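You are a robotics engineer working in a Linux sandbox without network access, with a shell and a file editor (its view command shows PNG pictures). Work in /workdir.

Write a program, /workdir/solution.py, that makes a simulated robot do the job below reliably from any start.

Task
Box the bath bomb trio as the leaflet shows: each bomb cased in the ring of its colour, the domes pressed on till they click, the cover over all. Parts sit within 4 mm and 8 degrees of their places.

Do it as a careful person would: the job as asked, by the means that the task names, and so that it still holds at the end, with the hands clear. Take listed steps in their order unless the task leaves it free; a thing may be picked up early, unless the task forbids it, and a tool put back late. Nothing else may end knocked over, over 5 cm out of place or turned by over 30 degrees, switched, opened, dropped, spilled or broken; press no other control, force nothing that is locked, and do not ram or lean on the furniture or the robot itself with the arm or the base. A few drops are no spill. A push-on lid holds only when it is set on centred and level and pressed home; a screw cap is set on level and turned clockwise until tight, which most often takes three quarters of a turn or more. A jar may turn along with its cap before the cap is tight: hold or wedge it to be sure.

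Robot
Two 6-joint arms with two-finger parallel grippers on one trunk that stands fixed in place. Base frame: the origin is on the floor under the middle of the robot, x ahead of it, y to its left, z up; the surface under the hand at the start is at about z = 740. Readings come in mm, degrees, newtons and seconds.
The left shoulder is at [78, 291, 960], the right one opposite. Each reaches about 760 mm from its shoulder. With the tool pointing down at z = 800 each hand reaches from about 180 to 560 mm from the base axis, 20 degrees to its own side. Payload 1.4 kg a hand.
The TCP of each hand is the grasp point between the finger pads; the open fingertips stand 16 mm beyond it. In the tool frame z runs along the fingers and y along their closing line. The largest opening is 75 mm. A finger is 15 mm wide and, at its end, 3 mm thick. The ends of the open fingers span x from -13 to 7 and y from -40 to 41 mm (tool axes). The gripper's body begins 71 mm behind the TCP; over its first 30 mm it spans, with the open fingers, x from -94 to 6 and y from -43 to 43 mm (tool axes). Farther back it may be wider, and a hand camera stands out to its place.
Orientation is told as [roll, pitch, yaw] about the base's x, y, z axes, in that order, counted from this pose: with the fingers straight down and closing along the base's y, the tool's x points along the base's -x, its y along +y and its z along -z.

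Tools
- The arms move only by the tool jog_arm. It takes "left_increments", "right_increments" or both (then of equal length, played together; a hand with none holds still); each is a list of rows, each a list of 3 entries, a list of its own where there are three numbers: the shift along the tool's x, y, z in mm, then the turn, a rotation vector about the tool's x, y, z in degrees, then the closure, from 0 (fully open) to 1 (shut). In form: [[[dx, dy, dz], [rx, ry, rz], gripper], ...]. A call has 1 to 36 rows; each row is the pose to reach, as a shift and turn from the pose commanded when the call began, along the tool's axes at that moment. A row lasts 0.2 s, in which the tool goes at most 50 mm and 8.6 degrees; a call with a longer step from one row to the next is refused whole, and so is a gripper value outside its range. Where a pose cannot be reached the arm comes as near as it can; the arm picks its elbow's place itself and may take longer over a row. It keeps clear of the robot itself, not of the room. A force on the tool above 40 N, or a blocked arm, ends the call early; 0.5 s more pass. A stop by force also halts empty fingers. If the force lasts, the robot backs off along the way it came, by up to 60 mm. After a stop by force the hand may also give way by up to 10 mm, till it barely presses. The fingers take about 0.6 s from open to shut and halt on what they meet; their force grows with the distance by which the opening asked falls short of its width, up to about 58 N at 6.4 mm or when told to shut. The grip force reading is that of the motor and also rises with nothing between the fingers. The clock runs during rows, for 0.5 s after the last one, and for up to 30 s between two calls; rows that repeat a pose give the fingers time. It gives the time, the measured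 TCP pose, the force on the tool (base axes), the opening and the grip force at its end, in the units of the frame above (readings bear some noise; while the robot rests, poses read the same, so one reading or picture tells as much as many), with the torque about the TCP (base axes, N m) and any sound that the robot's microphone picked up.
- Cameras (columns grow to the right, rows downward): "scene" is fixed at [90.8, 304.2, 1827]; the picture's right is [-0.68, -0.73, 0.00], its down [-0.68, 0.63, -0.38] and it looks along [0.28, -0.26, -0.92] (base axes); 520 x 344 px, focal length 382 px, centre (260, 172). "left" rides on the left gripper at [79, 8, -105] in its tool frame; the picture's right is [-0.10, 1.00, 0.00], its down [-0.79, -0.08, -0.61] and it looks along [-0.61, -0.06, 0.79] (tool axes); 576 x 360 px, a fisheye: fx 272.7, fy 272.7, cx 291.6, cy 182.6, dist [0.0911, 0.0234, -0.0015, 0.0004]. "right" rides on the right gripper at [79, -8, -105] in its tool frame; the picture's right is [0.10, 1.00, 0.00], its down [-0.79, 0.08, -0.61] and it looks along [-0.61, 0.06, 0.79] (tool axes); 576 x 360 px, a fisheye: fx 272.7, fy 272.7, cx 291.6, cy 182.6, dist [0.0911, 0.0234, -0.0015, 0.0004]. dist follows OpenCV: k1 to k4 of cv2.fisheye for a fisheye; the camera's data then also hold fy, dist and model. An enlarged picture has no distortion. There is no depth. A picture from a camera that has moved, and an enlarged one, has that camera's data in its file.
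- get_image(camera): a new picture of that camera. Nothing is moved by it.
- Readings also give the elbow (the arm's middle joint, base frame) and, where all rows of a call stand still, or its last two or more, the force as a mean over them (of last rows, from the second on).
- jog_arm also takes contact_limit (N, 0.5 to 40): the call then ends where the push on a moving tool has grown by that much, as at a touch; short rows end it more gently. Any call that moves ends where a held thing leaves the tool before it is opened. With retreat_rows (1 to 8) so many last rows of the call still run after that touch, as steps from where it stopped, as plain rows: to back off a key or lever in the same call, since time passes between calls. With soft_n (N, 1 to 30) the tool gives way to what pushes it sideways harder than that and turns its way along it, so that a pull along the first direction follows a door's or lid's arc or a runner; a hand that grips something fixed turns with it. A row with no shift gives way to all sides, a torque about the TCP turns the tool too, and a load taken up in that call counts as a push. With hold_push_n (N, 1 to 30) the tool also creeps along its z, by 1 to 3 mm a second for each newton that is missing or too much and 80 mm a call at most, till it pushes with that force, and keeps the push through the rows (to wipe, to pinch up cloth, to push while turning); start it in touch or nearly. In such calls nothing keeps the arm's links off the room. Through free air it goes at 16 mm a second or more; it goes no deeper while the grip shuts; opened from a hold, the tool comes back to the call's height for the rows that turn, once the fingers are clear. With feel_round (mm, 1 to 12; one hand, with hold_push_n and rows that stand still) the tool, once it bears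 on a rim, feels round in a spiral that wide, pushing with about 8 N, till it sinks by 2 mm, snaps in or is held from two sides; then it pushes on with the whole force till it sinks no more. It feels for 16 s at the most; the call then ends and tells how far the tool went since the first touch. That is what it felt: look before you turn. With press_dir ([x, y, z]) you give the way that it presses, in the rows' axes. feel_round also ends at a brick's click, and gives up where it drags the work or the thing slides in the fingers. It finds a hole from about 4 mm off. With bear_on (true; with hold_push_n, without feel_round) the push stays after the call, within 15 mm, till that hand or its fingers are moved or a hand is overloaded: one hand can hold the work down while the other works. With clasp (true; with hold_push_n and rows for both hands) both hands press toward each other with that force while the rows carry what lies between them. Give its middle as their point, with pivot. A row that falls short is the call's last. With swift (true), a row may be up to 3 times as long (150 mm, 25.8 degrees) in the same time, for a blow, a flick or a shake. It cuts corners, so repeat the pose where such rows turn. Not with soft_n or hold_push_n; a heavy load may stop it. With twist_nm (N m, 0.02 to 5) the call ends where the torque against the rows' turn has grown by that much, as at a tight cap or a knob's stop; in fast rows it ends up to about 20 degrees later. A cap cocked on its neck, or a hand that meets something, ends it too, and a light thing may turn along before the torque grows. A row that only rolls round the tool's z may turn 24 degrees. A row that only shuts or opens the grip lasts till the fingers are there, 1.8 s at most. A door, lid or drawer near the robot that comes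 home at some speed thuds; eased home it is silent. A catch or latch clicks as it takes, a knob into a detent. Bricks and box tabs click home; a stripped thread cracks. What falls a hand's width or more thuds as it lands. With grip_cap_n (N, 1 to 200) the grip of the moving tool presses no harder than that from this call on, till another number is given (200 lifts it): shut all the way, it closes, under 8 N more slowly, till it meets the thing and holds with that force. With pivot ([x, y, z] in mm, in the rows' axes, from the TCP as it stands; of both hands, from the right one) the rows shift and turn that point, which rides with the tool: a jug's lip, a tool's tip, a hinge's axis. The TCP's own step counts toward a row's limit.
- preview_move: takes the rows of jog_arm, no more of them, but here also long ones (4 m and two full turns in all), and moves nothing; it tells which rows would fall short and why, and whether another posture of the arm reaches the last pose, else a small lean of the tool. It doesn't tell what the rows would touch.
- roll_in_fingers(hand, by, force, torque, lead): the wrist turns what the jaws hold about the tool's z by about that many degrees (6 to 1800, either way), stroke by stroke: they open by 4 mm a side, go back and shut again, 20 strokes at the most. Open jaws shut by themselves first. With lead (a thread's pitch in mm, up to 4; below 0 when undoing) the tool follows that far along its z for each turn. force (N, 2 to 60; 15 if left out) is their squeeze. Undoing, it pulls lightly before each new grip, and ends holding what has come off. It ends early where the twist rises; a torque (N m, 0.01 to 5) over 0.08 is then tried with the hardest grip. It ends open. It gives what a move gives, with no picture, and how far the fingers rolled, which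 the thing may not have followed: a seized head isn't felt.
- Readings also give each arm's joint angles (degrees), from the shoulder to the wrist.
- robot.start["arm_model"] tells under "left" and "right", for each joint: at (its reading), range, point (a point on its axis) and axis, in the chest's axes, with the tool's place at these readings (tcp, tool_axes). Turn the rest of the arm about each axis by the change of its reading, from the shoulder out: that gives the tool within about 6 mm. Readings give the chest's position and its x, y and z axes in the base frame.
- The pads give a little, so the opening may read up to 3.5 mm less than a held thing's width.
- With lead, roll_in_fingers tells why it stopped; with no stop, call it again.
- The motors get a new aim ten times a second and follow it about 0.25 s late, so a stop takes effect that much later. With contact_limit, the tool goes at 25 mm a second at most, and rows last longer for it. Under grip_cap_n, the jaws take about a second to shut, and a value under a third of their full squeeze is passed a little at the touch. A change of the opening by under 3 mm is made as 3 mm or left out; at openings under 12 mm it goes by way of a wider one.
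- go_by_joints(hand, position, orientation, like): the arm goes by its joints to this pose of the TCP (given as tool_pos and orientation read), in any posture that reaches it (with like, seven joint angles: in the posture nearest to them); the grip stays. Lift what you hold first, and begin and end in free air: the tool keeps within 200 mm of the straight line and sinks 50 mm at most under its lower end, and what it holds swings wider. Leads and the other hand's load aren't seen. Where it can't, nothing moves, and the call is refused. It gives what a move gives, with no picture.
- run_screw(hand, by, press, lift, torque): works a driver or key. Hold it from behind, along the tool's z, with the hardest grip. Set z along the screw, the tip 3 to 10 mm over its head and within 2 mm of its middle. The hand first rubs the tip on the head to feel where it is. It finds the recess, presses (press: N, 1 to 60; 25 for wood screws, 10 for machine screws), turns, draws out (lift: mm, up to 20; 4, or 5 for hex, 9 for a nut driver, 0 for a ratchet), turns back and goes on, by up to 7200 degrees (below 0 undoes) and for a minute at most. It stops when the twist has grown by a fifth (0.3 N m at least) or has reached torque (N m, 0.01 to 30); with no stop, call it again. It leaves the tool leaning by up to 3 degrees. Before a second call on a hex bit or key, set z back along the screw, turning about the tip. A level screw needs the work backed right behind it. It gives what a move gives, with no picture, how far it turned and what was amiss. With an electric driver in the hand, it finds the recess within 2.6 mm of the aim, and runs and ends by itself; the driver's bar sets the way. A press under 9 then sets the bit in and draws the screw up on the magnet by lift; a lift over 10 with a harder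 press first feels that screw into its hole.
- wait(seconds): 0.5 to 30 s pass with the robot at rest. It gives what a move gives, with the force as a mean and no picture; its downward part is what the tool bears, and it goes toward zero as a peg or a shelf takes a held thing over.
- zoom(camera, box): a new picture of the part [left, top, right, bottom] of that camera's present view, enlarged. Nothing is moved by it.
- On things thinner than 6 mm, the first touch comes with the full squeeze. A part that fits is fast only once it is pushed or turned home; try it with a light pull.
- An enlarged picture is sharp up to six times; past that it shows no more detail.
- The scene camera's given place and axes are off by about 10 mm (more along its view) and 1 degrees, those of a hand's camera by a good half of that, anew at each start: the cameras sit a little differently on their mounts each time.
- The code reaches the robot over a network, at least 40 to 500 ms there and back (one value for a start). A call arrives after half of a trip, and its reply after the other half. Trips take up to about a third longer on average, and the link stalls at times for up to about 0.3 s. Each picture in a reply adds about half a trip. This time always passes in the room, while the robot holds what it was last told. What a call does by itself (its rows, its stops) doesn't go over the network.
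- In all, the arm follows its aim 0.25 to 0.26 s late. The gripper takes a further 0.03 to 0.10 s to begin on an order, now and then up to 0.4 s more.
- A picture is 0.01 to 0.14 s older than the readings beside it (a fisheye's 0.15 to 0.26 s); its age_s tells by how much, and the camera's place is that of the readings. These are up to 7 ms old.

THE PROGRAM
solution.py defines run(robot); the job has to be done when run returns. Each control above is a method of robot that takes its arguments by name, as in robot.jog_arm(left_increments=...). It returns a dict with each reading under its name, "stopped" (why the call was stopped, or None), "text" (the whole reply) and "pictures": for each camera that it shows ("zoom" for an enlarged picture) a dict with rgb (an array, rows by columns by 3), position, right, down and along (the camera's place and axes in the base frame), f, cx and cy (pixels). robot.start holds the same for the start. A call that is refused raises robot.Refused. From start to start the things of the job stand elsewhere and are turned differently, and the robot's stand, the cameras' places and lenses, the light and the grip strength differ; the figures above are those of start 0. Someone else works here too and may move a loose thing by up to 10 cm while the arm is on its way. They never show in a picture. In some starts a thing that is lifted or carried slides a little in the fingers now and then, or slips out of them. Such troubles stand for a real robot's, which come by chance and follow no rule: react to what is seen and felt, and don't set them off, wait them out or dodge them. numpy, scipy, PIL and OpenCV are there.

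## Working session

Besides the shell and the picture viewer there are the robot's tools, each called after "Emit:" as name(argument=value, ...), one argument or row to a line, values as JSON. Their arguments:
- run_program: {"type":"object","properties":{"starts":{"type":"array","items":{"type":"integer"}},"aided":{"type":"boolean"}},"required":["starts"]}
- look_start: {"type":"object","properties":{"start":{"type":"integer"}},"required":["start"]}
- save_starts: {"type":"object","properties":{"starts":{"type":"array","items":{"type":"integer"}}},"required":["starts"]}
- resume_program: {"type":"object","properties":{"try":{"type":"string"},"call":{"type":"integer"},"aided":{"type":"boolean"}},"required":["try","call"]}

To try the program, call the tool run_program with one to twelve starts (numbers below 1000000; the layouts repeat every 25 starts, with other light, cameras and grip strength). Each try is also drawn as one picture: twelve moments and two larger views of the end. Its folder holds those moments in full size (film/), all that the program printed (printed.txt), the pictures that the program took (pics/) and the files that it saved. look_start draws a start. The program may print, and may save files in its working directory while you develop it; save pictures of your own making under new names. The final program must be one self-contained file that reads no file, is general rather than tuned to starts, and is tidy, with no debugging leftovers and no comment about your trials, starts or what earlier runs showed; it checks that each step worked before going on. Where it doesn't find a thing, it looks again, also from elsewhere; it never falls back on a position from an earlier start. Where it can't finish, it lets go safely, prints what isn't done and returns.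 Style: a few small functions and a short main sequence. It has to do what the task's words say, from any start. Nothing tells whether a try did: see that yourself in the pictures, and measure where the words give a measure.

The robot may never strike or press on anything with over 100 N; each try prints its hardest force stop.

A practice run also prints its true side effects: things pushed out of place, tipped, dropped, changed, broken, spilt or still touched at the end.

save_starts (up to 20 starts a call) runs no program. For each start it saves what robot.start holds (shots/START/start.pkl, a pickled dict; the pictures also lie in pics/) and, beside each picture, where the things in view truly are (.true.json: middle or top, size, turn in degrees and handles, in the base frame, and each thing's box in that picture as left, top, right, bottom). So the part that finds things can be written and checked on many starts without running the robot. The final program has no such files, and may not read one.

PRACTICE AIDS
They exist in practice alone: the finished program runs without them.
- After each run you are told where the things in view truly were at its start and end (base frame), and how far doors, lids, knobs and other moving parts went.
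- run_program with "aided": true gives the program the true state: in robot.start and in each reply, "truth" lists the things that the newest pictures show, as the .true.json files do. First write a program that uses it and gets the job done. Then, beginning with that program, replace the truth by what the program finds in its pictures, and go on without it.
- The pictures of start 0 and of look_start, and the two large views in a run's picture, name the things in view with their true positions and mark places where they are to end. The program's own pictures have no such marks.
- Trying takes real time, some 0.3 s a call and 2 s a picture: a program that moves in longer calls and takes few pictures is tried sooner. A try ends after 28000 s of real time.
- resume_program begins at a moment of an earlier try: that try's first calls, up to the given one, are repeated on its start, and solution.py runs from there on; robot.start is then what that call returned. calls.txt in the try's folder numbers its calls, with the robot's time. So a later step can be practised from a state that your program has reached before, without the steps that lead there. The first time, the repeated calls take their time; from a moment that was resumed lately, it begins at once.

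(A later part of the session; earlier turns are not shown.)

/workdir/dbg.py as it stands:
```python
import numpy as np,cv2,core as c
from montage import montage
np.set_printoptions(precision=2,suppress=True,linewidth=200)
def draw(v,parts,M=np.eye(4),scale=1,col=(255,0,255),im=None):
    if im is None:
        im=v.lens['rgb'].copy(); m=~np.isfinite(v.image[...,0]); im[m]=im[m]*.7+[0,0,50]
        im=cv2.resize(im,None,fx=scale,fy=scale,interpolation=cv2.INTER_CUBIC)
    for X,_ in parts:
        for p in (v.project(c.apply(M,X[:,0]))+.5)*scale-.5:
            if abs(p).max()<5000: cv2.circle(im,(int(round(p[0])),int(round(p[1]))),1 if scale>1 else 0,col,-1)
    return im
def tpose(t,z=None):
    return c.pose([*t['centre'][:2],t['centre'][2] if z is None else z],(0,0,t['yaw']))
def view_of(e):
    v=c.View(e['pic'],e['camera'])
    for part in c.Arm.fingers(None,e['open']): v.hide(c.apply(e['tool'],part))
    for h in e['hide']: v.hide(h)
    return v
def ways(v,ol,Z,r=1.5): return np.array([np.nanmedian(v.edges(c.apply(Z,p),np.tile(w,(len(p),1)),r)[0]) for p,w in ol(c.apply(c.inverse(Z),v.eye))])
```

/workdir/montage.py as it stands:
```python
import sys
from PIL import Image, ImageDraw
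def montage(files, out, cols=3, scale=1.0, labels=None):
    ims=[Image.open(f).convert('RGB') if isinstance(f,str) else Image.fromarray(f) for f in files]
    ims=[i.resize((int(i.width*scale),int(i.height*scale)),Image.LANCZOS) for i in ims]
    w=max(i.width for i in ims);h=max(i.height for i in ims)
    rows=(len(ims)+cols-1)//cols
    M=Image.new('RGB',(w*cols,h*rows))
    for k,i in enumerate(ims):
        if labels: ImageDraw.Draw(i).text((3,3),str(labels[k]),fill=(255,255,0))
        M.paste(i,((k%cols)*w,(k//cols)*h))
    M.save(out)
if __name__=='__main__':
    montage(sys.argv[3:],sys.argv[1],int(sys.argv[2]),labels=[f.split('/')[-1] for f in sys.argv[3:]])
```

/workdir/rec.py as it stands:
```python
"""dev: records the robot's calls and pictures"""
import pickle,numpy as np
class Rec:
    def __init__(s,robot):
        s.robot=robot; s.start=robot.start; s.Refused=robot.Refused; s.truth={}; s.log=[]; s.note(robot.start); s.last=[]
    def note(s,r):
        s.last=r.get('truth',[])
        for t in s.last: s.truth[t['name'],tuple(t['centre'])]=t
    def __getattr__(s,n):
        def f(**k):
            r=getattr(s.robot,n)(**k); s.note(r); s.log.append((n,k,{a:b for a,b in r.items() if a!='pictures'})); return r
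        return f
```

```bash
cd /workdir && ls -la && wc -l src/*.py exp.py core.py && ls runs
```

```text
total 200
drwxr-xr-x  9 agent agent  4096 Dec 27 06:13 .
drwxr-xr-x 22 root  root   4096 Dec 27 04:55 ..
drwxr-xr-x  2 agent agent  4096 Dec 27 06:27 __pycache__
-rw-r--r--  1 agent agent   322 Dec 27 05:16 an1.py
-rw-r--r--  1 agent agent   188 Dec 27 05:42 build.py
-rw-r--r--  1 agent agent  1968 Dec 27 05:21 cam.py
-rw-r--r--  1 agent agent  1227 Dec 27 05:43 col.py
-rw-r--r--  1 agent agent 22766 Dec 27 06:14 core.py
-rw-r--r--  1 agent agent  1016 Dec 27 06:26 dbg.py
-rw-r--r--  1 agent agent  3170 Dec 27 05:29 dev.py
-rw-r--r--  1 agent agent  6338 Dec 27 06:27 exp.py
-rw-r--r--  1 agent agent  1607 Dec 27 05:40 fing.py
-rw-r--r--  1 agent agent  2281 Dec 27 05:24 fitk.py
-rw-r--r--  1 agent agent   450 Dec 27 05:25 fitk2.py
-rw-r--r--  1 agent agent  1795 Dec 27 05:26 fitk3.py
-rw-r--r--  1 agent agent   797 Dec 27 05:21 geo1.py
-rw-r--r--  1 agent agent  1813 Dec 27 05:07 kin.py
-rw-r--r--  1 agent agent   515 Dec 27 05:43 lab.py
-rw-r--r--  1 agent agent   721 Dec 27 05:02 montage.py
-rw-r--r--  1 agent agent   797 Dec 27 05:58 mv.py
-rw-r--r--  1 agent agent   895 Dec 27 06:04 mv2.py
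drwxr-xr-x  2 agent agent  4096 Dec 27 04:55 pics
-rw-r--r--  1 agent agent  1174 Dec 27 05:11 plot.py
-rw-r--r--  1 agent agent  3121 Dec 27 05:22 pnp.py
-rw-r--r--  1 agent agent  1675 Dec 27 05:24 pnp2.py
-rw-r--r--  1 agent agent   540 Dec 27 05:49 rec.py
drwxr-xr-x 37 agent agent  4096 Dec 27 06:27 runs
-rw-r--r--  1 agent agent   387 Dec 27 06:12 sh.py
drwxr-xr-x 27 agent agent  4096 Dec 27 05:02 shots
-rw-r--r--  1 agent agent   473 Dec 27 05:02 show_starts.py
-rw-r--r--  1 agent agent  2071 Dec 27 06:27 solution.py
drwxr-xr-x  2 agent agent  4096 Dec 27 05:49 src
drwxr-xr-x  3 agent agent  4096 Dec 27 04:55 start0
-rw-r--r--  1 agent agent  1196 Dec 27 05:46 t1.py
-rw-r--r--  1 agent agent   940 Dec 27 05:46 t2.py
-rw-r--r--  1 agent agent  2044 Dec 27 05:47 t3.py
-rw-r--r--  1 agent agent  1403 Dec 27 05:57 t4.py
-rw-r--r--  1 agent agent   862 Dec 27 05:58 t5.py
-rw-r--r--  1 agent agent   676 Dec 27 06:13 t6.py
-rw-r--r--  1 agent agent  8339 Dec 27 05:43 truecam009.pkl
-rw-r--r--  1 agent agent   254 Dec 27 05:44 truths.py
drwxr-xr-x  2 agent agent  4096 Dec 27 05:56 v
  103 src/a_geom.py
  100 src/b_view.py
   82 src/c_things.py
  205 src/d_arm.py
  110 exp.py
  490 core.py
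 1090 total
003_start22
004_start22
005_start22
005_start3
006_start22
006_start3
007_start22
008_start12
008_start16
008_start7
008_start8
009_start0
009_start1
009_start11
009_start13
009_start17
009_start18
009_start20
009_start23
009_start24
009_start3
009_start5
009_start7
010_start0
010_start2
011_start7
012_start20
012_start7
013_start0
013_start13
013_start20
013_start7
014_start0
015_start0
016_start0
```

```bash
cd /workdir && cat src/a_geom.py src/b_view.py
```

```text
"""Box the bath bomb trio: cups into the rings, bombs by colour, domes pressed on, cover over all.

Lengths are in mm and angles in degrees. A pose is a 4 x 4 matrix. The arms' readings are
corrected by sightings of the tray, and every grasp and placement is steered by the hand's camera.
"""
import itertools

import cv2
import numpy as np
from scipy.ndimage import map_coordinates, maximum_filter
from scipy.spatial.transform import Rotation

SIDE = {"left": 1, "right": -1}
UP = np.array([0.0, 0.0, 1.0])
TABLE, MAT, TRAY_TOP = 740.0, 746.0, 764.0
RINGS = {"orange": -68.0, "purple": 0.0, "green": 68.0}


# ---------------------------------------------------------------- geometry

def pose(place=(0, 0, 0), turn=(0, 0, 0)):
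    """The pose with this place and this rotation vector."""
    matrix = np.eye(4)
    matrix[:3, :3] = cv2.Rodrigues(np.radians(np.array(turn, float)))[0]
    matrix[:3, 3] = place
    return matrix


def spin(axis, angle):
    return pose(turn=np.eye(3)["xyz".index(axis)] * angle)


def inverse(matrix):
    return np.linalg.inv(matrix)


def apply(matrix, points):
    return np.asarray(points, float) @ matrix[:3, :3].T + matrix[:3, 3]


def twist(matrix):
    """Place and rotation vector of a pose, as six numbers."""
    return np.r_[matrix[:3, 3], np.degrees(cv2.Rodrigues(matrix[:3, :3].copy())[0].ravel())]


def heading(vector):
    return np.degrees(np.arctan2(vector[1], vector[0]))


def norm(vectors):
    return np.linalg.norm(vectors, axis=-1)


def circle(radius, height=0.0, count=60):
    """Points and tangents of a level circle; a negative radius runs the other way round."""
    angle = np.linspace(0, 2 * np.pi, count, endpoint=False)
    cos, sin = np.cos(angle), np.sin(angle)
    points = np.c_[abs(radius) * cos, abs(radius) * sin, np.full(count, height)]
    return np.stack([points, points + np.sign(radius) * np.c_[-sin, cos, 0 * cos]], 1)


def segment(start, end, count=12):
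    """Points and tangents of a straight edge."""
    step = np.subtract(end, start)
    points = start + step * np.linspace(0, 1, count)[:, None]
    return np.stack([points, points + step / norm(step)], 1)


def slope_of(function, at, step=1e-3):
    base = function(at)
    return np.stack([(function(at + nudge) - base) / step for nudge in step * np.eye(len(at))], -1)


DOWN = spin("y", 180)
JOINT_LOW = np.array([-148, -88, 2, -88, 2, -118.0])
JOINT_HIGH = np.array([173, 118, 175, 88, 178, 118.0])


def forward(side, q):
    """The tool's pose, from the shoulder, at the joint angles q."""
    return (spin("z", -side * q[0]) @ pose((20, 0, 0), (0, q[1], 0)) @ pose((0, 0, 264), (0, q[2], 0))
            @ pose((-60, 0, 245), (0, q[3], 0)) @ pose((0, 0, 74.1), (-side * (q[4] - 90), 0, 0))
            @ spin("z", -side * q[5]) @ pose((44, 0, 166.2)))


def backward(side, tool):
    """The joint angles for a pose from the shoulder, or None beyond the arm's length."""
    wrist = apply(tool, (-44, 0, -166.2))
    swing = heading(wrist)
    local = spin("z", -swing) @ tool
    pitch = np.arctan2(local[0, 2], local[2, 2]) % (2 * np.pi)
    yaw, roll = -np.arcsin(local[1, 2]), np.arctan2(local[1, 0], local[1, 1])
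    out, up = norm(wrist[:2]) - 20 - 74.1 * np.sin(pitch), wrist[2] - 74.1 * np.cos(pitch)
    upper, fore = 264.0, np.hypot(60, 245)
    cosine = (out ** 2 + up ** 2 - upper ** 2 - fore ** 2) / (2 * upper * fore)
    if abs(cosine) > 1:
        return None
    bend = np.arccos(cosine)
    shoulder = np.arctan2(out, up) - np.arctan2(fore * np.sin(bend), upper + fore * cosine)
    elbow = bend + np.arctan2(60, 245)
    angles = np.degrees([shoulder, elbow, pitch - shoulder - elbow, -side * yaw, -side * roll])
    return np.r_[-side * swing, angles + (0, 0, 0, 90, 0)]


# ---------------------------------------------------------------- pictures

STEP = np.sign(np.arange(-7.0, 8))[None] * np.hanning(17)[1:-1] / 3.5


def camera_pose(picture):
    left, _, right = np.linalg.svd(np.array([picture["right"], picture["down"], picture["along"]], float).T)
    matrix = pose(picture["position"])
    matrix[:3, :3] = left @ right
    return matrix


def sample(image, pixels):
    """The image between its pixels; not a number outside it."""
    return cv2.remap(image, pixels.clip(-9, 9999).astype(np.float32), None, cv2.INTER_LINEAR,
                     borderValue=(np.nan,) * 3)


class View:
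    """A picture with the pose of the camera that took it."""

    def __init__(self, picture, camera):
        self.lens, self.camera = picture, camera
        self.image = cv2.GaussianBlur(picture["rgb"].astype(np.float32), (0, 0), 0.7) + 8

    @property
    def eye(self):
        return self.camera[:3, 3]

    def project(self, points):
        local = (np.asarray(points, float) - self.eye) @ self.camera[:3, :3]
        lens = self.lens
        if lens.get("model") == "fisheye":
            off_axis = norm(local[..., :2]) + 1e-9
            angle = np.arctan2(off_axis, local[..., 2])
            scale = angle * np.polyval([*lens["dist"][::-1], 1], angle ** 2) / off_axis
        else:
            scale = 1 / np.maximum(local[..., 2], 1.0)
        return local[..., :2] * scale[..., None] * lens["f"] + (lens["cx"] - 0.5, lens["cy"] - 0.5)

    def hide(self, points):
        """Blank out what lies behind the convex body with these corners."""
        between = (points[:, None] + points[None]).reshape(-1, 3) / 2
        hull = cv2.convexHull(self.project(between).clip(-5000, 5000).astype(np.int32))
        cv2.fillConvexPoly(self.image, hull, (np.nan,) * 3)

    def from_above(self, grid, height):
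        """The logarithm of the picture as it would lie on a level plane."""
        return np.log(sample(self.image, self.project(np.dstack([grid, np.full(grid.shape[:2], height)]))))

    def edges(self, curve, colours, reach):
        """Look across a curve for the step whose colour is stronger on its left.

        Gives each point's way to the step in mm, the step's strength, and how a shift of the
        point shortens that way."""
        points, pixels = curve[:, 0], self.project(curve)
        tangent = pixels[:, 1] - pixels[:, 0]
        normal = tangent[:, ::-1] * (1, -1) / (norm(tangent)[:, None] + 1e-9)
        shifts = self.project(points[:, None] + np.eye(3)) - pixels[:, :1]
        scale = np.sqrt((shifts ** 2).sum((1, 2)) / 2)[:, None]
        pitch = max(0.1, 0.3 / np.median(scale))
        steps = np.arange(-int(reach / pitch) - 8, int(reach / pitch) + 9) * pitch
        profile = sample(self.image, pixels[:, :1] + (normal * scale)[:, None] * steps[:, None])
        light = np.nan_to_num(profile, nan=100).mean((1, 2), keepdims=True)
        hue_only = abs(colours.sum(1))[:, None, None] < 1e-6
        rise = cv2.filter2D(np.where(hue_only, np.log(profile), profile / light), -1, STEP)[:, 7:-7]
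        rise = (rise * colours[:, None, :3]).sum(2) + norm(rise) * colours[:, 3:]
        seen = np.isfinite(rise[:, rise.shape[1] // 2])
        rise = np.nan_to_num(rise)
        best = (rise * (1 - 0.4 * (steps[7:-7] / reach) ** 2)).argmax(1).clip(1, rise.shape[1] - 2)
        before, peak, after = (rise[np.arange(len(best)), best + k] for k in (-1, 0, 1))
        fraction = ((before - after) / np.minimum(2 * (before + after - 2 * peak), -1e-6)).clip(-1, 1)
        return (steps[7 + best] + fraction * pitch, np.where(seen, peak, np.nan),
                (shifts @ normal[:, :, None])[..., 0] / scale)


def fit(view, outline, start, freedom, reaches=(6, 4, 2.5, 1.5, 1, 1)):
    """Move a thing's outline onto the edges in the view.

    Gives the pose, the share of the visible outline that lies on an edge, and the share that is visible."""
    place = start.copy()
    stiffness = np.diag(1 / np.square(freedom))
    for reach in reaches:
        parts = outline(apply(inverse(place), view.eye))
        curve = apply(place, np.concatenate([points for points, _ in parts]))
        colours = np.concatenate([np.tile(colour, (len(points), 1)) for points, colour in parts])
        way, strength, pull = view.edges(curve, colours, reach)
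        design = np.c_[pull, np.radians(np.cross(curve[:, 0] - place[:3, 3], pull))]
        so_far = np.r_[place[:3, 3] - start[:3, 3], twist(place @ inverse(start))[3:]]
        step = np.zeros(6)
        for slack in reach * np.array([1, 0.6, 0.4, 0.25, 0.2, 0.2]):
            weight = np.nan_to_num(strength).clip(0, 1) / (1 + ((way - design @ step) / slack) ** 2) ** 2 / slack ** 2
            step = np.linalg.solve(design.T * weight @ design + stiffness,
                                   design.T * weight @ way - stiffness @ so_far)
        place = pose(place[:3, 3] + step[:3], step[3:]) @ pose(-place[:3, 3]) @ place
    seen = np.isfinite(strength)
    good = (strength[seen] > 0.4) & (abs(way - design @ step)[seen] < 0.45)
    return place, good.sum() / max(seen.sum(), 1), seen.mean()
```

```bash
cd /workdir && cat src/c_things.py src/d_arm.py
```

```text
# ---------------------------------------------------------------- the things

# What marks an edge: the weights of a step in red, green and blue, and of a step of any kind.
BRIGHT = np.array([0.7, 0.7, 0.7, 0])
ANY = np.array([0, 0, 0, 2.5])
GOLD = np.array([1.5, 1.5, -3, 0])
HUES = {"orange": np.array([2.5, -1, -1.5, 0]), "purple": np.array([1.5, -3, 1.5, 0]),
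        "green": np.array([-0.5, 2.5, -2, 0])}
TINTS = {"orange": (0.43, 0.75), "purple": (0.32, -0.36), "green": (-0.19, 0.6)}


def tint(image, red_green, green_blue, spread):
    """How well each pixel has this tint, from 0 to 1."""
    red, green, blue = np.moveaxis(image, -1, 0)
    return np.exp(-((red - green - red_green) ** 2 + (green - blue - green_blue) ** 2 / 4) / (2 * spread ** 2))


def band_mean(image, inner, outer, pitch):
    """Mean over a ring round each pixel; what isn't seen counts as nothing."""
    span = np.arange(-int(outer / pitch), int(outer / pitch) + 1) * pitch
    radius = np.hypot(span[:, None], span)
    kernel = ((radius >= inner) & (radius <= outer)).astype(np.float32)
    return cv2.filter2D(np.nan_to_num(image), -1, kernel / kernel.sum(), borderType=cv2.BORDER_CONSTANT)


def level_grid(low, high, pitch):
    return np.stack(np.meshgrid(*(np.arange(a, b, pitch) for a, b in zip(low, high)), indexing="ij"), -1)


def facing(curve, eye, limit=0.0):
    """The part of a level circle on the eye's side; with the eye mirrored, the far part."""
    return curve[curve[:, 0, :2] @ eye[:2] > limit * norm(curve[0, 0, :2]) * norm(eye[:2])]


def limb(radius, centre, eye):
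    """The outline of a ball as the eye sees it."""
    toward = np.subtract(eye, centre)
    share = radius / norm(toward)
    frame = pose(centre) @ spin("z", heading(toward)) @ spin("y", np.degrees(np.arccos(toward[2] / norm(toward))))
    return apply(frame, circle(radius * np.sqrt(1 - share ** 2), radius * share))


def tray_outline(eye):
    return [(circle(radius) + (offset, 0, 0), BRIGHT) for offset in RINGS.values() for radius in (32.15, -24.75)]


def cup_outline(eye):
    return [(facing(circle(25.7, 0, 90), -eye, 0.3), ANY), (circle(-23.4, 0, 90), BRIGHT + ANY / 2),
            (facing(circle(25.7, 0, 45), eye, 0.3), ANY * 1.5)]


def dome_outline(eye):
    return [(facing(circle(29.4, 0, 120), eye, 0.2), GOLD), (facing(circle(-29.4, 5, 120), eye, 0.2), GOLD),
            (facing(circle(29.4, 5, 120), -eye, 0.2), GOLD * 1.5)]


def bomb_outline(colour):
    return lambda eye: [(limb(22.45, (0, 0, 0), eye), HUES[colour])]


def spot_tray(view, grid):
    """The likeliest pose of three coloured rings in a row."""
    above = view.from_above(grid, TRAY_TOP)
    bright = (above.mean(2) - 4.1).clip(0, 0.4) / 0.4
    rings = {}
    for colour in RINGS:
        coloured = tint(above, *TINTS[colour], 0.16) * bright
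        rings[colour] = np.max([band_mean(coloured, 25 * size, 31 * size, 2) - band_mean(coloured, 0, 21 * size, 2)
                                - band_mean(coloured, 35 * size, 41 * size, 2) for size in (0.88, 1, 1.13)], 0)
    peaks = np.argwhere((rings["purple"] == maximum_filter(rings["purple"], 15)) & (rings["purple"] > 0.05))
    best, found = 0.0, None
    for peak in peaks:
        arms = np.concatenate([circle(radius / 2, count=120)[:, 0, :2] for radius in range(58, 80, 2)])
        scores = rings["purple"][tuple(peak)] + sum(map_coordinates(rings[colour], (peak + way * arms).T, order=1)
                                                    for colour, way in (("green", 1), ("orange", -1)))
        if scores.max() > best:
            best, arm = scores.max(), arms[scores.argmax()]
            centre = np.r_[grid[tuple(peak)], TRAY_TOP]
            found = pose(view.eye + (centre - view.eye) * 34 / norm(arm), (0, 0, heading(arm)))
    return found


# ---------------------------------------------------------------- the arms

SAG = np.array([0, -0.2, -0.2, 0, 0, 0])    # a joint's aim, less its angle, where nothing pulls at it
FINGER_TIP = np.array([(x, y, 16.5) for x in (7.5, -7.5) for y in (-0.5, 3.5)])
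FINGER_WAIST = np.array([(x, y, -10) for x in (7.5, -32) for y in (-0.5, 7.5)])
FINGER_ROOT = np.array([(x, y, -48) for x in (7.5, -94) for y in (-0.5, 27)])


def friction(q):
    """How far each joint's aim must lead it before it moves; the shoulder's grows with its load."""
    upper, fore, hand = np.sin(np.radians(np.cumsum(q[1:4]) - (0, 14, 0)))
    return np.array([0.55, 0.55 + 0.97 * upper + 0.63 * fore + 0.22 * hand, 1.03, 1.28, 1.2, 0.88])


class Trouble(Exception):
    """A step didn't go as it should."""


class Arm:
    """One arm: its corrected kinematics, its moves and its camera."""

    def __init__(self, robot, name):
        self.robot, self.name, self.side = robot, name, SIDE[name]
        self.shoulder = pose((60, 300 * self.side, 960))
        self.errors = np.zeros(12)    # of the arm's base (shift, turn) and of its six joints
        self.doubt = np.diag(np.square([25, 25, 20, 2.5, 2.5, 3, 0.1, 3, 3, 3, 3, 3.0]))
        self.lens = robot.start["pictures"][name]
        self.closure = 0.0
        self.read(robot.start)
        self.mount = inverse(self.aim_for(self.q)) @ camera_pose(self.lens)
        self.aim = None

    def read(self, reply):
        self.reply, self.opening = reply, reply[self.name + "_opening"]
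        told = pose(reply[self.name + "_tool_pos"])
        told[:3, :3] = Rotation.from_euler("xyz", reply[self.name + "_orientation"], degrees=True).as_matrix()
        self.q = backward(self.side, inverse(self.shoulder) @ told @ DOWN)

    def aim_for(self, q):
        return self.shoulder @ forward(self.side, q)

    def tool_at(self, q, errors):
        return self.shoulder @ pose(errors[:3], errors[3:6]) @ forward(self.side, q + errors[6:])

    @property
    def tool(self):
        return self.tool_at(self.q, self.errors)

    def joints_for(self, tool):
        """The joint readings at which the tool truly has this pose, or None out of reach."""
        q = backward(self.side, inverse(self.shoulder @ pose(self.errors[:3], self.errors[3:6])) @ tool)
        if q is None:
            return None
        q = q - self.errors[6:]
        return q if (q > JOINT_LOW + 4).all() and (q < JOINT_HIGH - 4).all() and q[2] > 26 else None

    def calibrate(self, seen, known):
        """Correct the arm's errors by a thing of known pose that its camera has just seen."""
        held = inverse(self.tool) @ seen

        def miss(errors):
            return twist(inverse(known) @ self.tool_at(self.q, errors) @ held)

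        self.doubt += np.diag(np.square([0.4, 0.4, 0.4, 0.03, 0.03, 0.03, 0, 0.03, 0.03, 0.05, 0.05, 0.05]))
        before = self.errors
        for _ in range(3):
            slope = slope_of(miss, self.errors)
            spread = slope @ self.doubt @ slope.T + np.diag(np.square([1, 1, 1, 0.5, 0.4, 0.3]))
            gain = self.doubt @ slope.T @ np.linalg.inv(spread)
            self.errors = before - gain @ (miss(self.errors) + slope @ (before - self.errors))
        self.doubt -= gain @ slope @ self.doubt
        return self.tool @ held

    def take_aim(self):
        """Give the robot a known aim, from which the rows of later calls count."""
        self.aim = self.aim_for(self.q + SAG)
        turn = Rotation.from_matrix((self.aim @ DOWN)[:3, :3]).as_euler("xyz", degrees=True)
        self.read(self.robot.go_by_joints(hand=self.name, position=self.aim[:3, 3].tolist(),
                                          orientation=turn.tolist()))

    def play(self, aims, **options):
        """Send joint aims, one a row, with more rows wherever a step would be too long."""
        poses, last = [], self.aim
        for aim in map(self.aim_for, aims):
            step = twist(inverse(last) @ aim)
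            count = int(max(norm(step[:3]) / 48, norm(step[3:]) / 8.2)) + 1
            poses += [last @ pose(*np.split(step * (k + 1) / count, 2)) for k in range(count)]
            last = aim
        for first in range(0, len(poses), 36):
            part = poses[first:first + 36]
            steps = [twist(inverse(self.aim) @ aim).tolist() for aim in part]
            rows = [[step[:3], step[3:], self.closure] for step in steps]
            self.read(self.robot.jog_arm(**{self.name + "_increments": rows}, **options))
            self.aim = part[-1]
            if self.reply["stopped"]:
                raise Trouble(self.reply["stopped"])

    def path(self, goal, speed):
        """Joint angles, one a row, along a smooth way round the shoulder to the goal."""
        ends = [forward(self.side, np.r_[0, q[1:]])[:3, 3] for q in (self.q, goal)]
        length = norm(forward(self.side, goal)[:3, 3] - forward(self.side, self.q)[:3, 3])
        count = int(max(length / speed * 7.5, abs(goal - self.q).max() / 4.5)) + 1
        for share in 0.5 - 0.5 * np.cos(np.pi * np.arange(1, count + 1) / count):
            q = self.q + share * (goal - self.q)
            tool = forward(self.side, q)
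            tool[:3, 3] = apply(spin("z", -self.side * q[0]), ends[0] + share * (ends[1] - ends[0]))
            straight = backward(self.side, tool)
            yield q if straight is None or abs(straight - q).max() > 30 else straight

    def follow(self, way):
        """Go through these joint angles, each joint's aim leading it by its friction, and come to rest."""
        way = np.array([self.q, *way])
        lead, aims = (way[-1] - self.q).clip(-0.1, 0.1) * 10, []
        for before, q in zip(way, way[1:]):
            lead = (lead + 10 * (q - before)).clip(-1, 1)
            aims.append(q + SAG + friction(q) * lead)
        rest = way[-1] + SAG
        self.play([aims[0] - way[1] + way[0], *aims, aims[-1], aims[-1], (aims[-1] + rest) / 2, rest])

    def move(self, tool, speed=180):
        goal = self.joints_for(tool)
        if goal is None:
            raise Trouble(f"the {self.name} hand can't reach there")
        self.follow(self.path(goal, speed))
        if abs(self.q - goal).max() > 4:
            raise Trouble(f"the {self.name} arm fell short")

    def settle(self, held, point, across=0.7, up=1.5):
        """Bring a point of the tool closely to a place, moving as few joints as will do."""
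        def miss(q):
            return apply(self.tool_at(q, self.errors), held) - point

        for _ in range(5):
            off, slope = miss(self.q), slope_of(miss, self.q)
            if norm(off[:2]) < across and abs(off[2]) < up:
                break
            joints, axes = ([3, 4], 2) if abs(off[2]) < up else ([1, 3, 4], 3)
            step = np.zeros(6)
            step[joints] = -np.linalg.lstsq(slope[:axes, joints], off[:axes], rcond=None)[0].clip(-2, 2)
            self.follow([self.q + step * (abs(step) > 0.1)])

    def grip(self, opening, **options):
        self.closure = float(1 - opening / 75)
        rows = [[[0, 0, 0], [0, 0, 0], self.closure]]
        self.read(self.robot.jog_arm(**{self.name + "_increments": rows}, **options))

    def fingers(self, opening):
        """The corners of the fingers' convex parts, in the tool's frame."""
        return [(np.r_[part] + (0, opening / 2, 0)) * (1, side, 1) for side in (1, -1)
                for part in ((FINGER_TIP, FINGER_WAIST), (FINGER_WAIST, FINGER_ROOT))]

    def look(self, points=None):
        """A view from the hand, enlarged to these points, with the fingers blanked out."""
        camera = self.tool @ self.mount
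        if points is None:
            picture = self.robot.get_image(camera=self.name)["pictures"][self.name]
        else:
            pixels = View(self.lens, camera).project(points).clip(0, (576, 360))
            half = np.clip(np.ptp(pixels, axis=0).max() / 2, 48, 180)
            middle = ((pixels.min(0) + pixels.max(0)) / 2).clip(half, (576 - half, 360 - half))
            box = np.r_[middle - half, middle + half].round().astype(int).tolist()
            picture = self.robot.zoom(camera=self.name, box=box)["pictures"]["zoom"]
        view = View(picture, camera)
        for part in self.fingers(self.opening):
            view.hide(apply(self.tool, part))
        return view

    def find_mount(self, views):
        """Correct the camera's place on the hand by where it shows the open fingertips."""
        view = View(self.lens, self.mount)
        brightest = np.max([other.lens["rgb"].max(2) for other in views], 0).astype(np.float32)
        tips, seen = np.array([(7, -39, 16.0), (7, 39, 16.0)]), []
        for tip in tips:
            pixel = view.project(tip)
            along = pixel - view.project(tip + (0, np.sign(tip[1]) * 2, -20))
            along /= norm(along)
            patch = pixel + level_grid((-48, -30), (30, 30), 0.2) @ (along, along[::-1] * (-1, 1))
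            shade = sample(brightest, patch)
            dark, light = np.percentile(shade[:40], 10), np.median(shade[250:])
            finger = cv2.morphologyEx(np.uint8(shade < dark + min((light - dark) / 2, 30)), cv2.MORPH_OPEN,
                                      np.ones((15, 15)))
            labels = cv2.connectedComponents(finger)[1]
            rows, columns = np.nonzero(labels == np.bincount(labels[:30][finger[:30] > 0]).argmax())
            seen.append(patch[rows.max(), round(columns[rows > rows.max() - 20].mean())])

        def shifted(change):
            return self.mount @ pose(change[:3], (0, 0, change[3]))

        def miss(change):
            view.camera = shifted(change)
            return (view.project(tips) - seen).ravel()

        change = np.zeros(4)
        for _ in range(4):
            change -= np.linalg.solve(slope_of(miss, change), miss(change))
        if norm(change[:3]) < 25 and abs(change[3]) < 3:
            self.mount = shifted(change)
        return change


def tool_pose(point, yaw, lean):
    """The hand at a point, its fingers leaning toward this heading and closing across it."""
    return pose(point) @ spin("z", yaw) @ spin("y", 180 - lean)
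```

```bash
cd /workdir && cat exp.py solution.py rec.py dbg.py sh.py
```

```text
from dbg import *
import pickle
from rec import Rec
def ball(p,r): return np.asarray(p)+r*np.r_[np.eye(3),-np.eye(3)]
MOVES=[]
def log(*a):
    with open('log.txt','a') as f: print(*a,file=f)
_move=c.Arm.move
def move(self,tool,speed=180):
    q0=self.q.copy(); g=self.joints_for(tool); _move(self,tool,speed); MOVES.append((self.name,q0,g,self.q.copy(),speed))
c.Arm.move=move
def setup(robot):
    A=[c.Arm(robot,h) for h in c.SIDE]; tray=None; out=[]
    G=c.level_grid((200,-300),(700,300),2)
    for a in A:
        a.take_aim(); a.move(c.tool_pose((270,400*a.side,1000),0,-3))
    for a in A:
        V=[]
        for p,yaw,lean in (((270,400,1000),0,-3),((330,350,1000),0,12),((330,130,1000),0,8),((260,130,980),0,-3)):
            a.move(c.tool_pose(np.array(p)*(1,a.side,1),yaw,lean)); V.append((a.q.copy(),a.look()))
        log('mount',a.find_mount([v for q,v in V]))
        T=[t for t in robot.truth.values() if 'tray' in t['name']][0]; known=tpose(T,764)
        for k in range(4):
            C=known[:3,3]; u=C-a.shoulder[:3,3]; u[2]=0; u/=c.norm(u)
            p=C-u*(70,70,30,90)[k]+[0,0,(230,130,70,170)[k]]; yaw,lean=stance(a,p-[0,0,90],range((5,15,20,10)[k],50,5),(0,-25,0,25)[k]) or stance(a,p-[0,0,90])
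            a.move(c.tool_pose(p,yaw,lean))
            v=a.look(); P=c.spot_tray(v,G)
            v=a.look(c.apply(P,[(x,y,0) for x in(-115,115) for y in(-45,45)])); F,g,s=c.fit(v,c.tray_outline,P,[20,20,20,6,6,6],(8,8,6,4,2.5,1.5,1,1))
            pre=c.twist(c.inverse(known)@F)
            if g>.7 and s>.4: F=a.calibrate(F,known)
            log(a.name[0],'%.2f %.2f'%(g,s),pre,c.twist(c.inverse(known)@F)[:3])
        log(a.errors)
        a.move(c.tool_pose((250,450*a.side,1000),0,0))
    return A,known,list(robot.truth.values())
def stance(a,p,leans=range(15,55,5),psi=0):
    yaw=c.heading(np.asarray(p)-a.shoulder[:3,3])+psi
    for lean in leans:
        if all(a.joints_for(c.tool_pose(np.asarray(p)+[0,0,h],yaw,lean)) is not None for h in(0,90)): return yaw,lean

PINCH=np.array([1,0,10.])
def at(point,st,held=PINCH):
    t=c.tool_pose((0,0,0),*st); t[:3,3]=point-c.apply(t,held); return t
N=[0]
def shot(v,ol,Z,tag):
    N[0]+=1; cv2.imwrite('d%02d_%s.png'%(N[0],tag),draw(v,ol(c.apply(c.inverse(Z),v.eye)),Z)[::-1,::-1,::-1])
DATA=[]
def measure(a,ol,P,tag,r=45,free=(10,10,10,5,5,.1),reaches=(5,4,2.5,1.5,1,1),hide=(),far=1):
    v=a.look(ball(P[:3,3],r))
    for h in hide: v.hide(h)
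    DATA.append(dict(tag=tag,pic=v.lens,camera=v.camera,P=P,tool=a.tool,open=a.opening,hide=hide,truth=a.robot.last))
    best=None
    for d in sorted([(x,y,z) for x in(-10,-5,0,5,10) for y in(-10,-5,0,5,10) for z in (-3,0,3)],key=c.norm):
        o=c.fit(v,ol,c.pose(np.array(d)*far)@P,free,reaches)
        if best is None or o[1]>best[1]: best=o
        if best[1]>.85: break
    Z,g,s=best; log(' ',N[0]+1,tag,'%.2f %.2f'%(g,s),Z[:3,3],'tilt',Z[:2,2]*57.3,'moved',Z[:3,3]-P[:3,3]); shot(v,ol,Z,tag); return Z
def see_tray(a,known,hide=(),P=None):
    P=known if P is None else P
    v=a.look(c.apply(P,[(x,y,0) for x in(-105,105) for y in(-36,36)]))
    for h in hide: v.hide(h)
    DATA.append(dict(tag='tray',pic=v.lens,camera=v.camera,P=P,tool=a.tool,open=a.opening,hide=hide,truth=a.robot.last))
    F,g,s=c.fit(v,c.tray_outline,P,[10,10,10,2,2,2],(8,6,4,2.5,1.5,1,1)); shot(v,c.tray_outline,F,'tray')
    pre=c.twist(c.inverse(known)@F); F=a.calibrate(F,known); log(' ',N[0],'tray %.2f %.2f'%(g,s),pre); return F
def truth(robot,a,name,near):
    robot.get_image(camera=a.name)
    T=[t for t in robot.last if name in t['name']]
    if not T: return None
    t=min(T,key=lambda t:c.norm(np.array(t['centre'])-near)); return t['centre'],t['tilt'],t['foot_top_z']
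def hull(P,r,z0,z1): return c.apply(P,np.r_[c.circle(r,z0,12)[:,0],c.circle(r,z1,12)[:,0]])
def frame(P,yaw):
    z=P[:3,2]; x=c.spin('z',yaw)[:3,0]; y=np.cross(z,x); y/=c.norm(y); M=P.copy(); M[:3,0]=np.cross(y,z); M[:3,1]=y; return M
def pick(a,ol,P,dz,st,cap,tag,free=(10,10,10,5,5,.1)):
    a.move(at(np.r_[P[:2,3],880],st))
    def grasp(h): return c.pose((0,0,h))@frame(P,st[0])@at([0,0,dz],(0,st[1]))
    for h in(60,22):
        a.move(grasp(h)); P=measure(a,ol,P,tag,free=free)
    a.move(grasp(0),60); a.settle(PINCH,c.apply(P,[0,0,dz]),1.2,1.2)
    P=measure(a,ol,P,tag,free=free,far=.3); log('  in tool',c.apply(c.inverse(a.tool)@P,[0,0,dz]))
    H=c.inverse(a.tool)@frame(P,st[0])
    a.grip(0,grip_cap_n=cap)
    a.move(c.pose((0,0,75))@a.tool,80); log('  grip',a.opening,a.reply[a.name+'_grasp_force'])
    P=measure(a,ol,a.tool@H,tag+'held',free=free,far=.3); return c.inverse(a.tool)@P
def bring(a,H,ol,tag,tray,col,z,yaw,hides,body,hs=(55,25),free=(10,10,10,5,5,.1)):
    F=tray
    def goal(h): return frame(F@c.pose((c.RINGS[col],0,z+h)),yaw)@c.inverse(H)
    a.move(goal(75))
    for h in hs:
        a.move(goal(h)); H=c.inverse(a.tool)@measure(a,ol,a.tool@H,tag+'held',free=free,far=.3)
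        F=see_tray(a,tray,hides+[hull(a.tool@H,*body)])
    return goal,H,F
def filled(tray,col,top):
    R=tray@c.pose((c.RINGS[col],0,0))
    return c.apply(R,np.concatenate([c.circle(r,z,16)[:,0] for r,z in {'cup':((25.5,0),(27.5,7),(27.5,17)),'bomb':((25.5,0),(27.5,7),(27.5,17),(17,31),(6,37)),'dome':((25.5,0),(30.3,10),(30.3,20),(20,37),(8,44))}[top]]))
def save(A,*x): pickle.dump(([(a.errors,a.doubt,a.mount,a.aim,a.closure) for a in A],x),open('state.pkl','wb'))
def restore(robot,f):
    S,x=pickle.load(open(f,'rb')); A=[]
    r=robot.wait(seconds=.5)
    for h,s in zip(c.SIDE,S):
        robot.start={**r,'pictures':robot.get_image(camera=h)['pictures']}
        a=c.Arm(robot,h); a.errors,a.doubt,a.mount,a.aim,a.closure=s; A.append(a)
    return A,x
def best_yaw(a,ring,tray,lean):
    rad=c.heading(ring-a.shoulder[:3,3]); ax=c.heading(tray[:3,0])
    for psi in(0,15,-15,30,-30,45,-45,60,-60):
        if abs(np.sin(np.radians(rad+psi-ax)))<.75 and stance(a,ring+[0,0,10],[lean],psi): return rad+psi
    return rad
def squashed(a,ol,width):
    return lambda eye:[(p*[1,min(1,1-.69*(width-a.opening)/width),1],w) for p,w in ol(eye)]
def say(a,tag):
    r=a.reply; log('  ',tag,r['stopped'],r.get(a.name+'_force'),[k for k in r if not k.startswith(('left','right','time','text','pictures','truth','stopped','chest'))],[l for l in r['text'].split('\n') if not l.startswith(('left_','right_','time','chest'))])
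import sys; sys.path.insert(0,'/workdir')
from exp import *
def run(robot):
    robot=Rec(robot); A,(tray,T)=restore(robot,'/workdir/runs/015_start0/state.pkl'); a=A[1]; state={k:'bomb' for k in c.RINGS}
    hides=lambda:[filled(tray,k,v) for k,v in state.items()]
    try:
      for i,(t,col) in enumerate(zip([t for t in T if 'dome' in t['name']],c.RINGS)):
        P=c.pose([*t['centre'][:2],746]); ring=c.apply(tray,(c.RINGS[col],0,0))
        lean=max(stance(a,P[:3,3])[1],stance(a,ring)[1]); st=stance(a,P[:3,3],[lean]); log('dome',t['centre'],t['tilt'],st)
        H=pick(a,c.dome_outline,P,8.5,st,15,'dome'); log(truth(robot,a,'dome',a.tool[:3,3]))
        goal,H,F=bring(a,H,c.dome_outline,'dome',tray,col,11,best_yaw(a,ring,tray,lean),hides(),(30,0,20),hs=(60,35)); ring=c.apply(F,(c.RINGS[col],0,0))
        a.move(goal(10),60); a.settle(H[:3,3],ring+[0,0,21]); log('  at',c.apply(a.tool,H[:3,3])-ring,truth(robot,a,'dome',ring),truth(robot,a,'cup',ring))
        for h in (3,-1,-5):
            a.move(goal(h),30); say(a,h); log('  at',c.apply(a.tool,H[:3,3])-ring,truth(robot,a,'dome',ring),truth(robot,a,'cup',ring))
        for f in (5,10,20):
            a.read(robot.jog_arm(right_increments=[[[0,0,0],[0,0,0],1]]*10,hold_push_n=f,press_dir=(a.tool[:3,:3].T@[0,0,-1]).tolist())); say(a,f); log('  at',c.apply(a.tool,H[:3,3])-ring,truth(robot,a,'dome',ring),truth(robot,a,'cup',ring))
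            measure(a,c.dome_outline,a.tool@H,'pressed',far=.3)
            if 'click' in a.reply['text']: break
        a.grip(70); a.aim=a.aim_for(a.q); a.play([a.joints_for(c.pose((0,0,h))@a.tool) for h in(10,20,30,40,50,60)]); a.take_aim(); a.grip(75); state[col]='dome'
        Z=measure(a,c.dome_outline,c.pose(ring+[0,0,11]),'seated',far=.3); F=see_tray(a,tray,hides()); log('  rel',c.twist(c.inverse(F)@Z)[:3],truth(robot,a,'dome',ring),truth(robot,a,'cup',ring))
        a.move(c.pose((0,0,50))@a.tool)
        if i==0: break
      a.move(c.tool_pose((250,-450,1000),0,0)); save(A,tray,T)
    finally: pickle.dump((T,robot.log,DATA,MOVES),open('res.pkl','wb'))
"""dev: records the robot's calls and pictures"""
import pickle,numpy as np
class Rec:
    def __init__(s,robot):
        s.robot=robot; s.start=robot.start; s.Refused=robot.Refused; s.truth={}; s.log=[]; s.note(robot.start); s.last=[]
    def note(s,r):
        s.last=r.get('truth',[])
        for t in s.last: s.truth[t['name'],tuple(t['centre'])]=t
    def __getattr__(s,n):
        def f(**k):
            r=getattr(s.robot,n)(**k); s.note(r); s.log.append((n,k,{a:b for a,b in r.items() if a!='pictures'})); return r
        return f
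import numpy as np,cv2,core as c
from montage import montage
np.set_printoptions(precision=2,suppress=True,linewidth=200)
def draw(v,parts,M=np.eye(4),scale=1,col=(255,0,255),im=None):
    if im is None:
        im=v.lens['rgb'].copy(); m=~np.isfinite(v.image[...,0]); im[m]=im[m]*.7+[0,0,50]
        im=cv2.resize(im,None,fx=scale,fy=scale,interpolation=cv2.INTER_CUBIC)
    for X,_ in parts:
        for p in (v.project(c.apply(M,X[:,0]))+.5)*scale-.5:
            if abs(p).max()<5000: cv2.circle(im,(int(round(p[0])),int(round(p[1]))),1 if scale>1 else 0,col,-1)
    return im
def tpose(t,z=None):
    return c.pose([*t['centre'][:2],t['centre'][2] if z is None else z],(0,0,t['yaw']))
def view_of(e):
    v=c.View(e['pic'],e['camera'])
    for part in c.Arm.fingers(None,e['open']): v.hide(c.apply(e['tool'],part))
    for h in e['hide']: v.hide(h)
    return v
def ways(v,ol,Z,r=1.5): return np.array([np.nanmedian(v.edges(c.apply(Z,p),np.tile(w,(len(p),1)),r)[0]) for p,w in ol(c.apply(c.inverse(Z),v.eye))])
import sys,glob
from montage import montage
run=glob.glob(f'/workdir/runs/{sys.argv[1]}')[0]
F=[sorted(glob.glob(f'{run}/d{int(n):02d}_*.png')+glob.glob(f'{run}/d{int(n):03d}_*.png'))[0] for n in sys.argv[2].split(',')]
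montage(F,'/workdir/v/a.png',cols=int(sys.argv[3]) if len(sys.argv)>3 else 3,scale=float(sys.argv[4]) if len(sys.argv)>4 else .8,labels=[f.split('/')[-1] for f in F])
```

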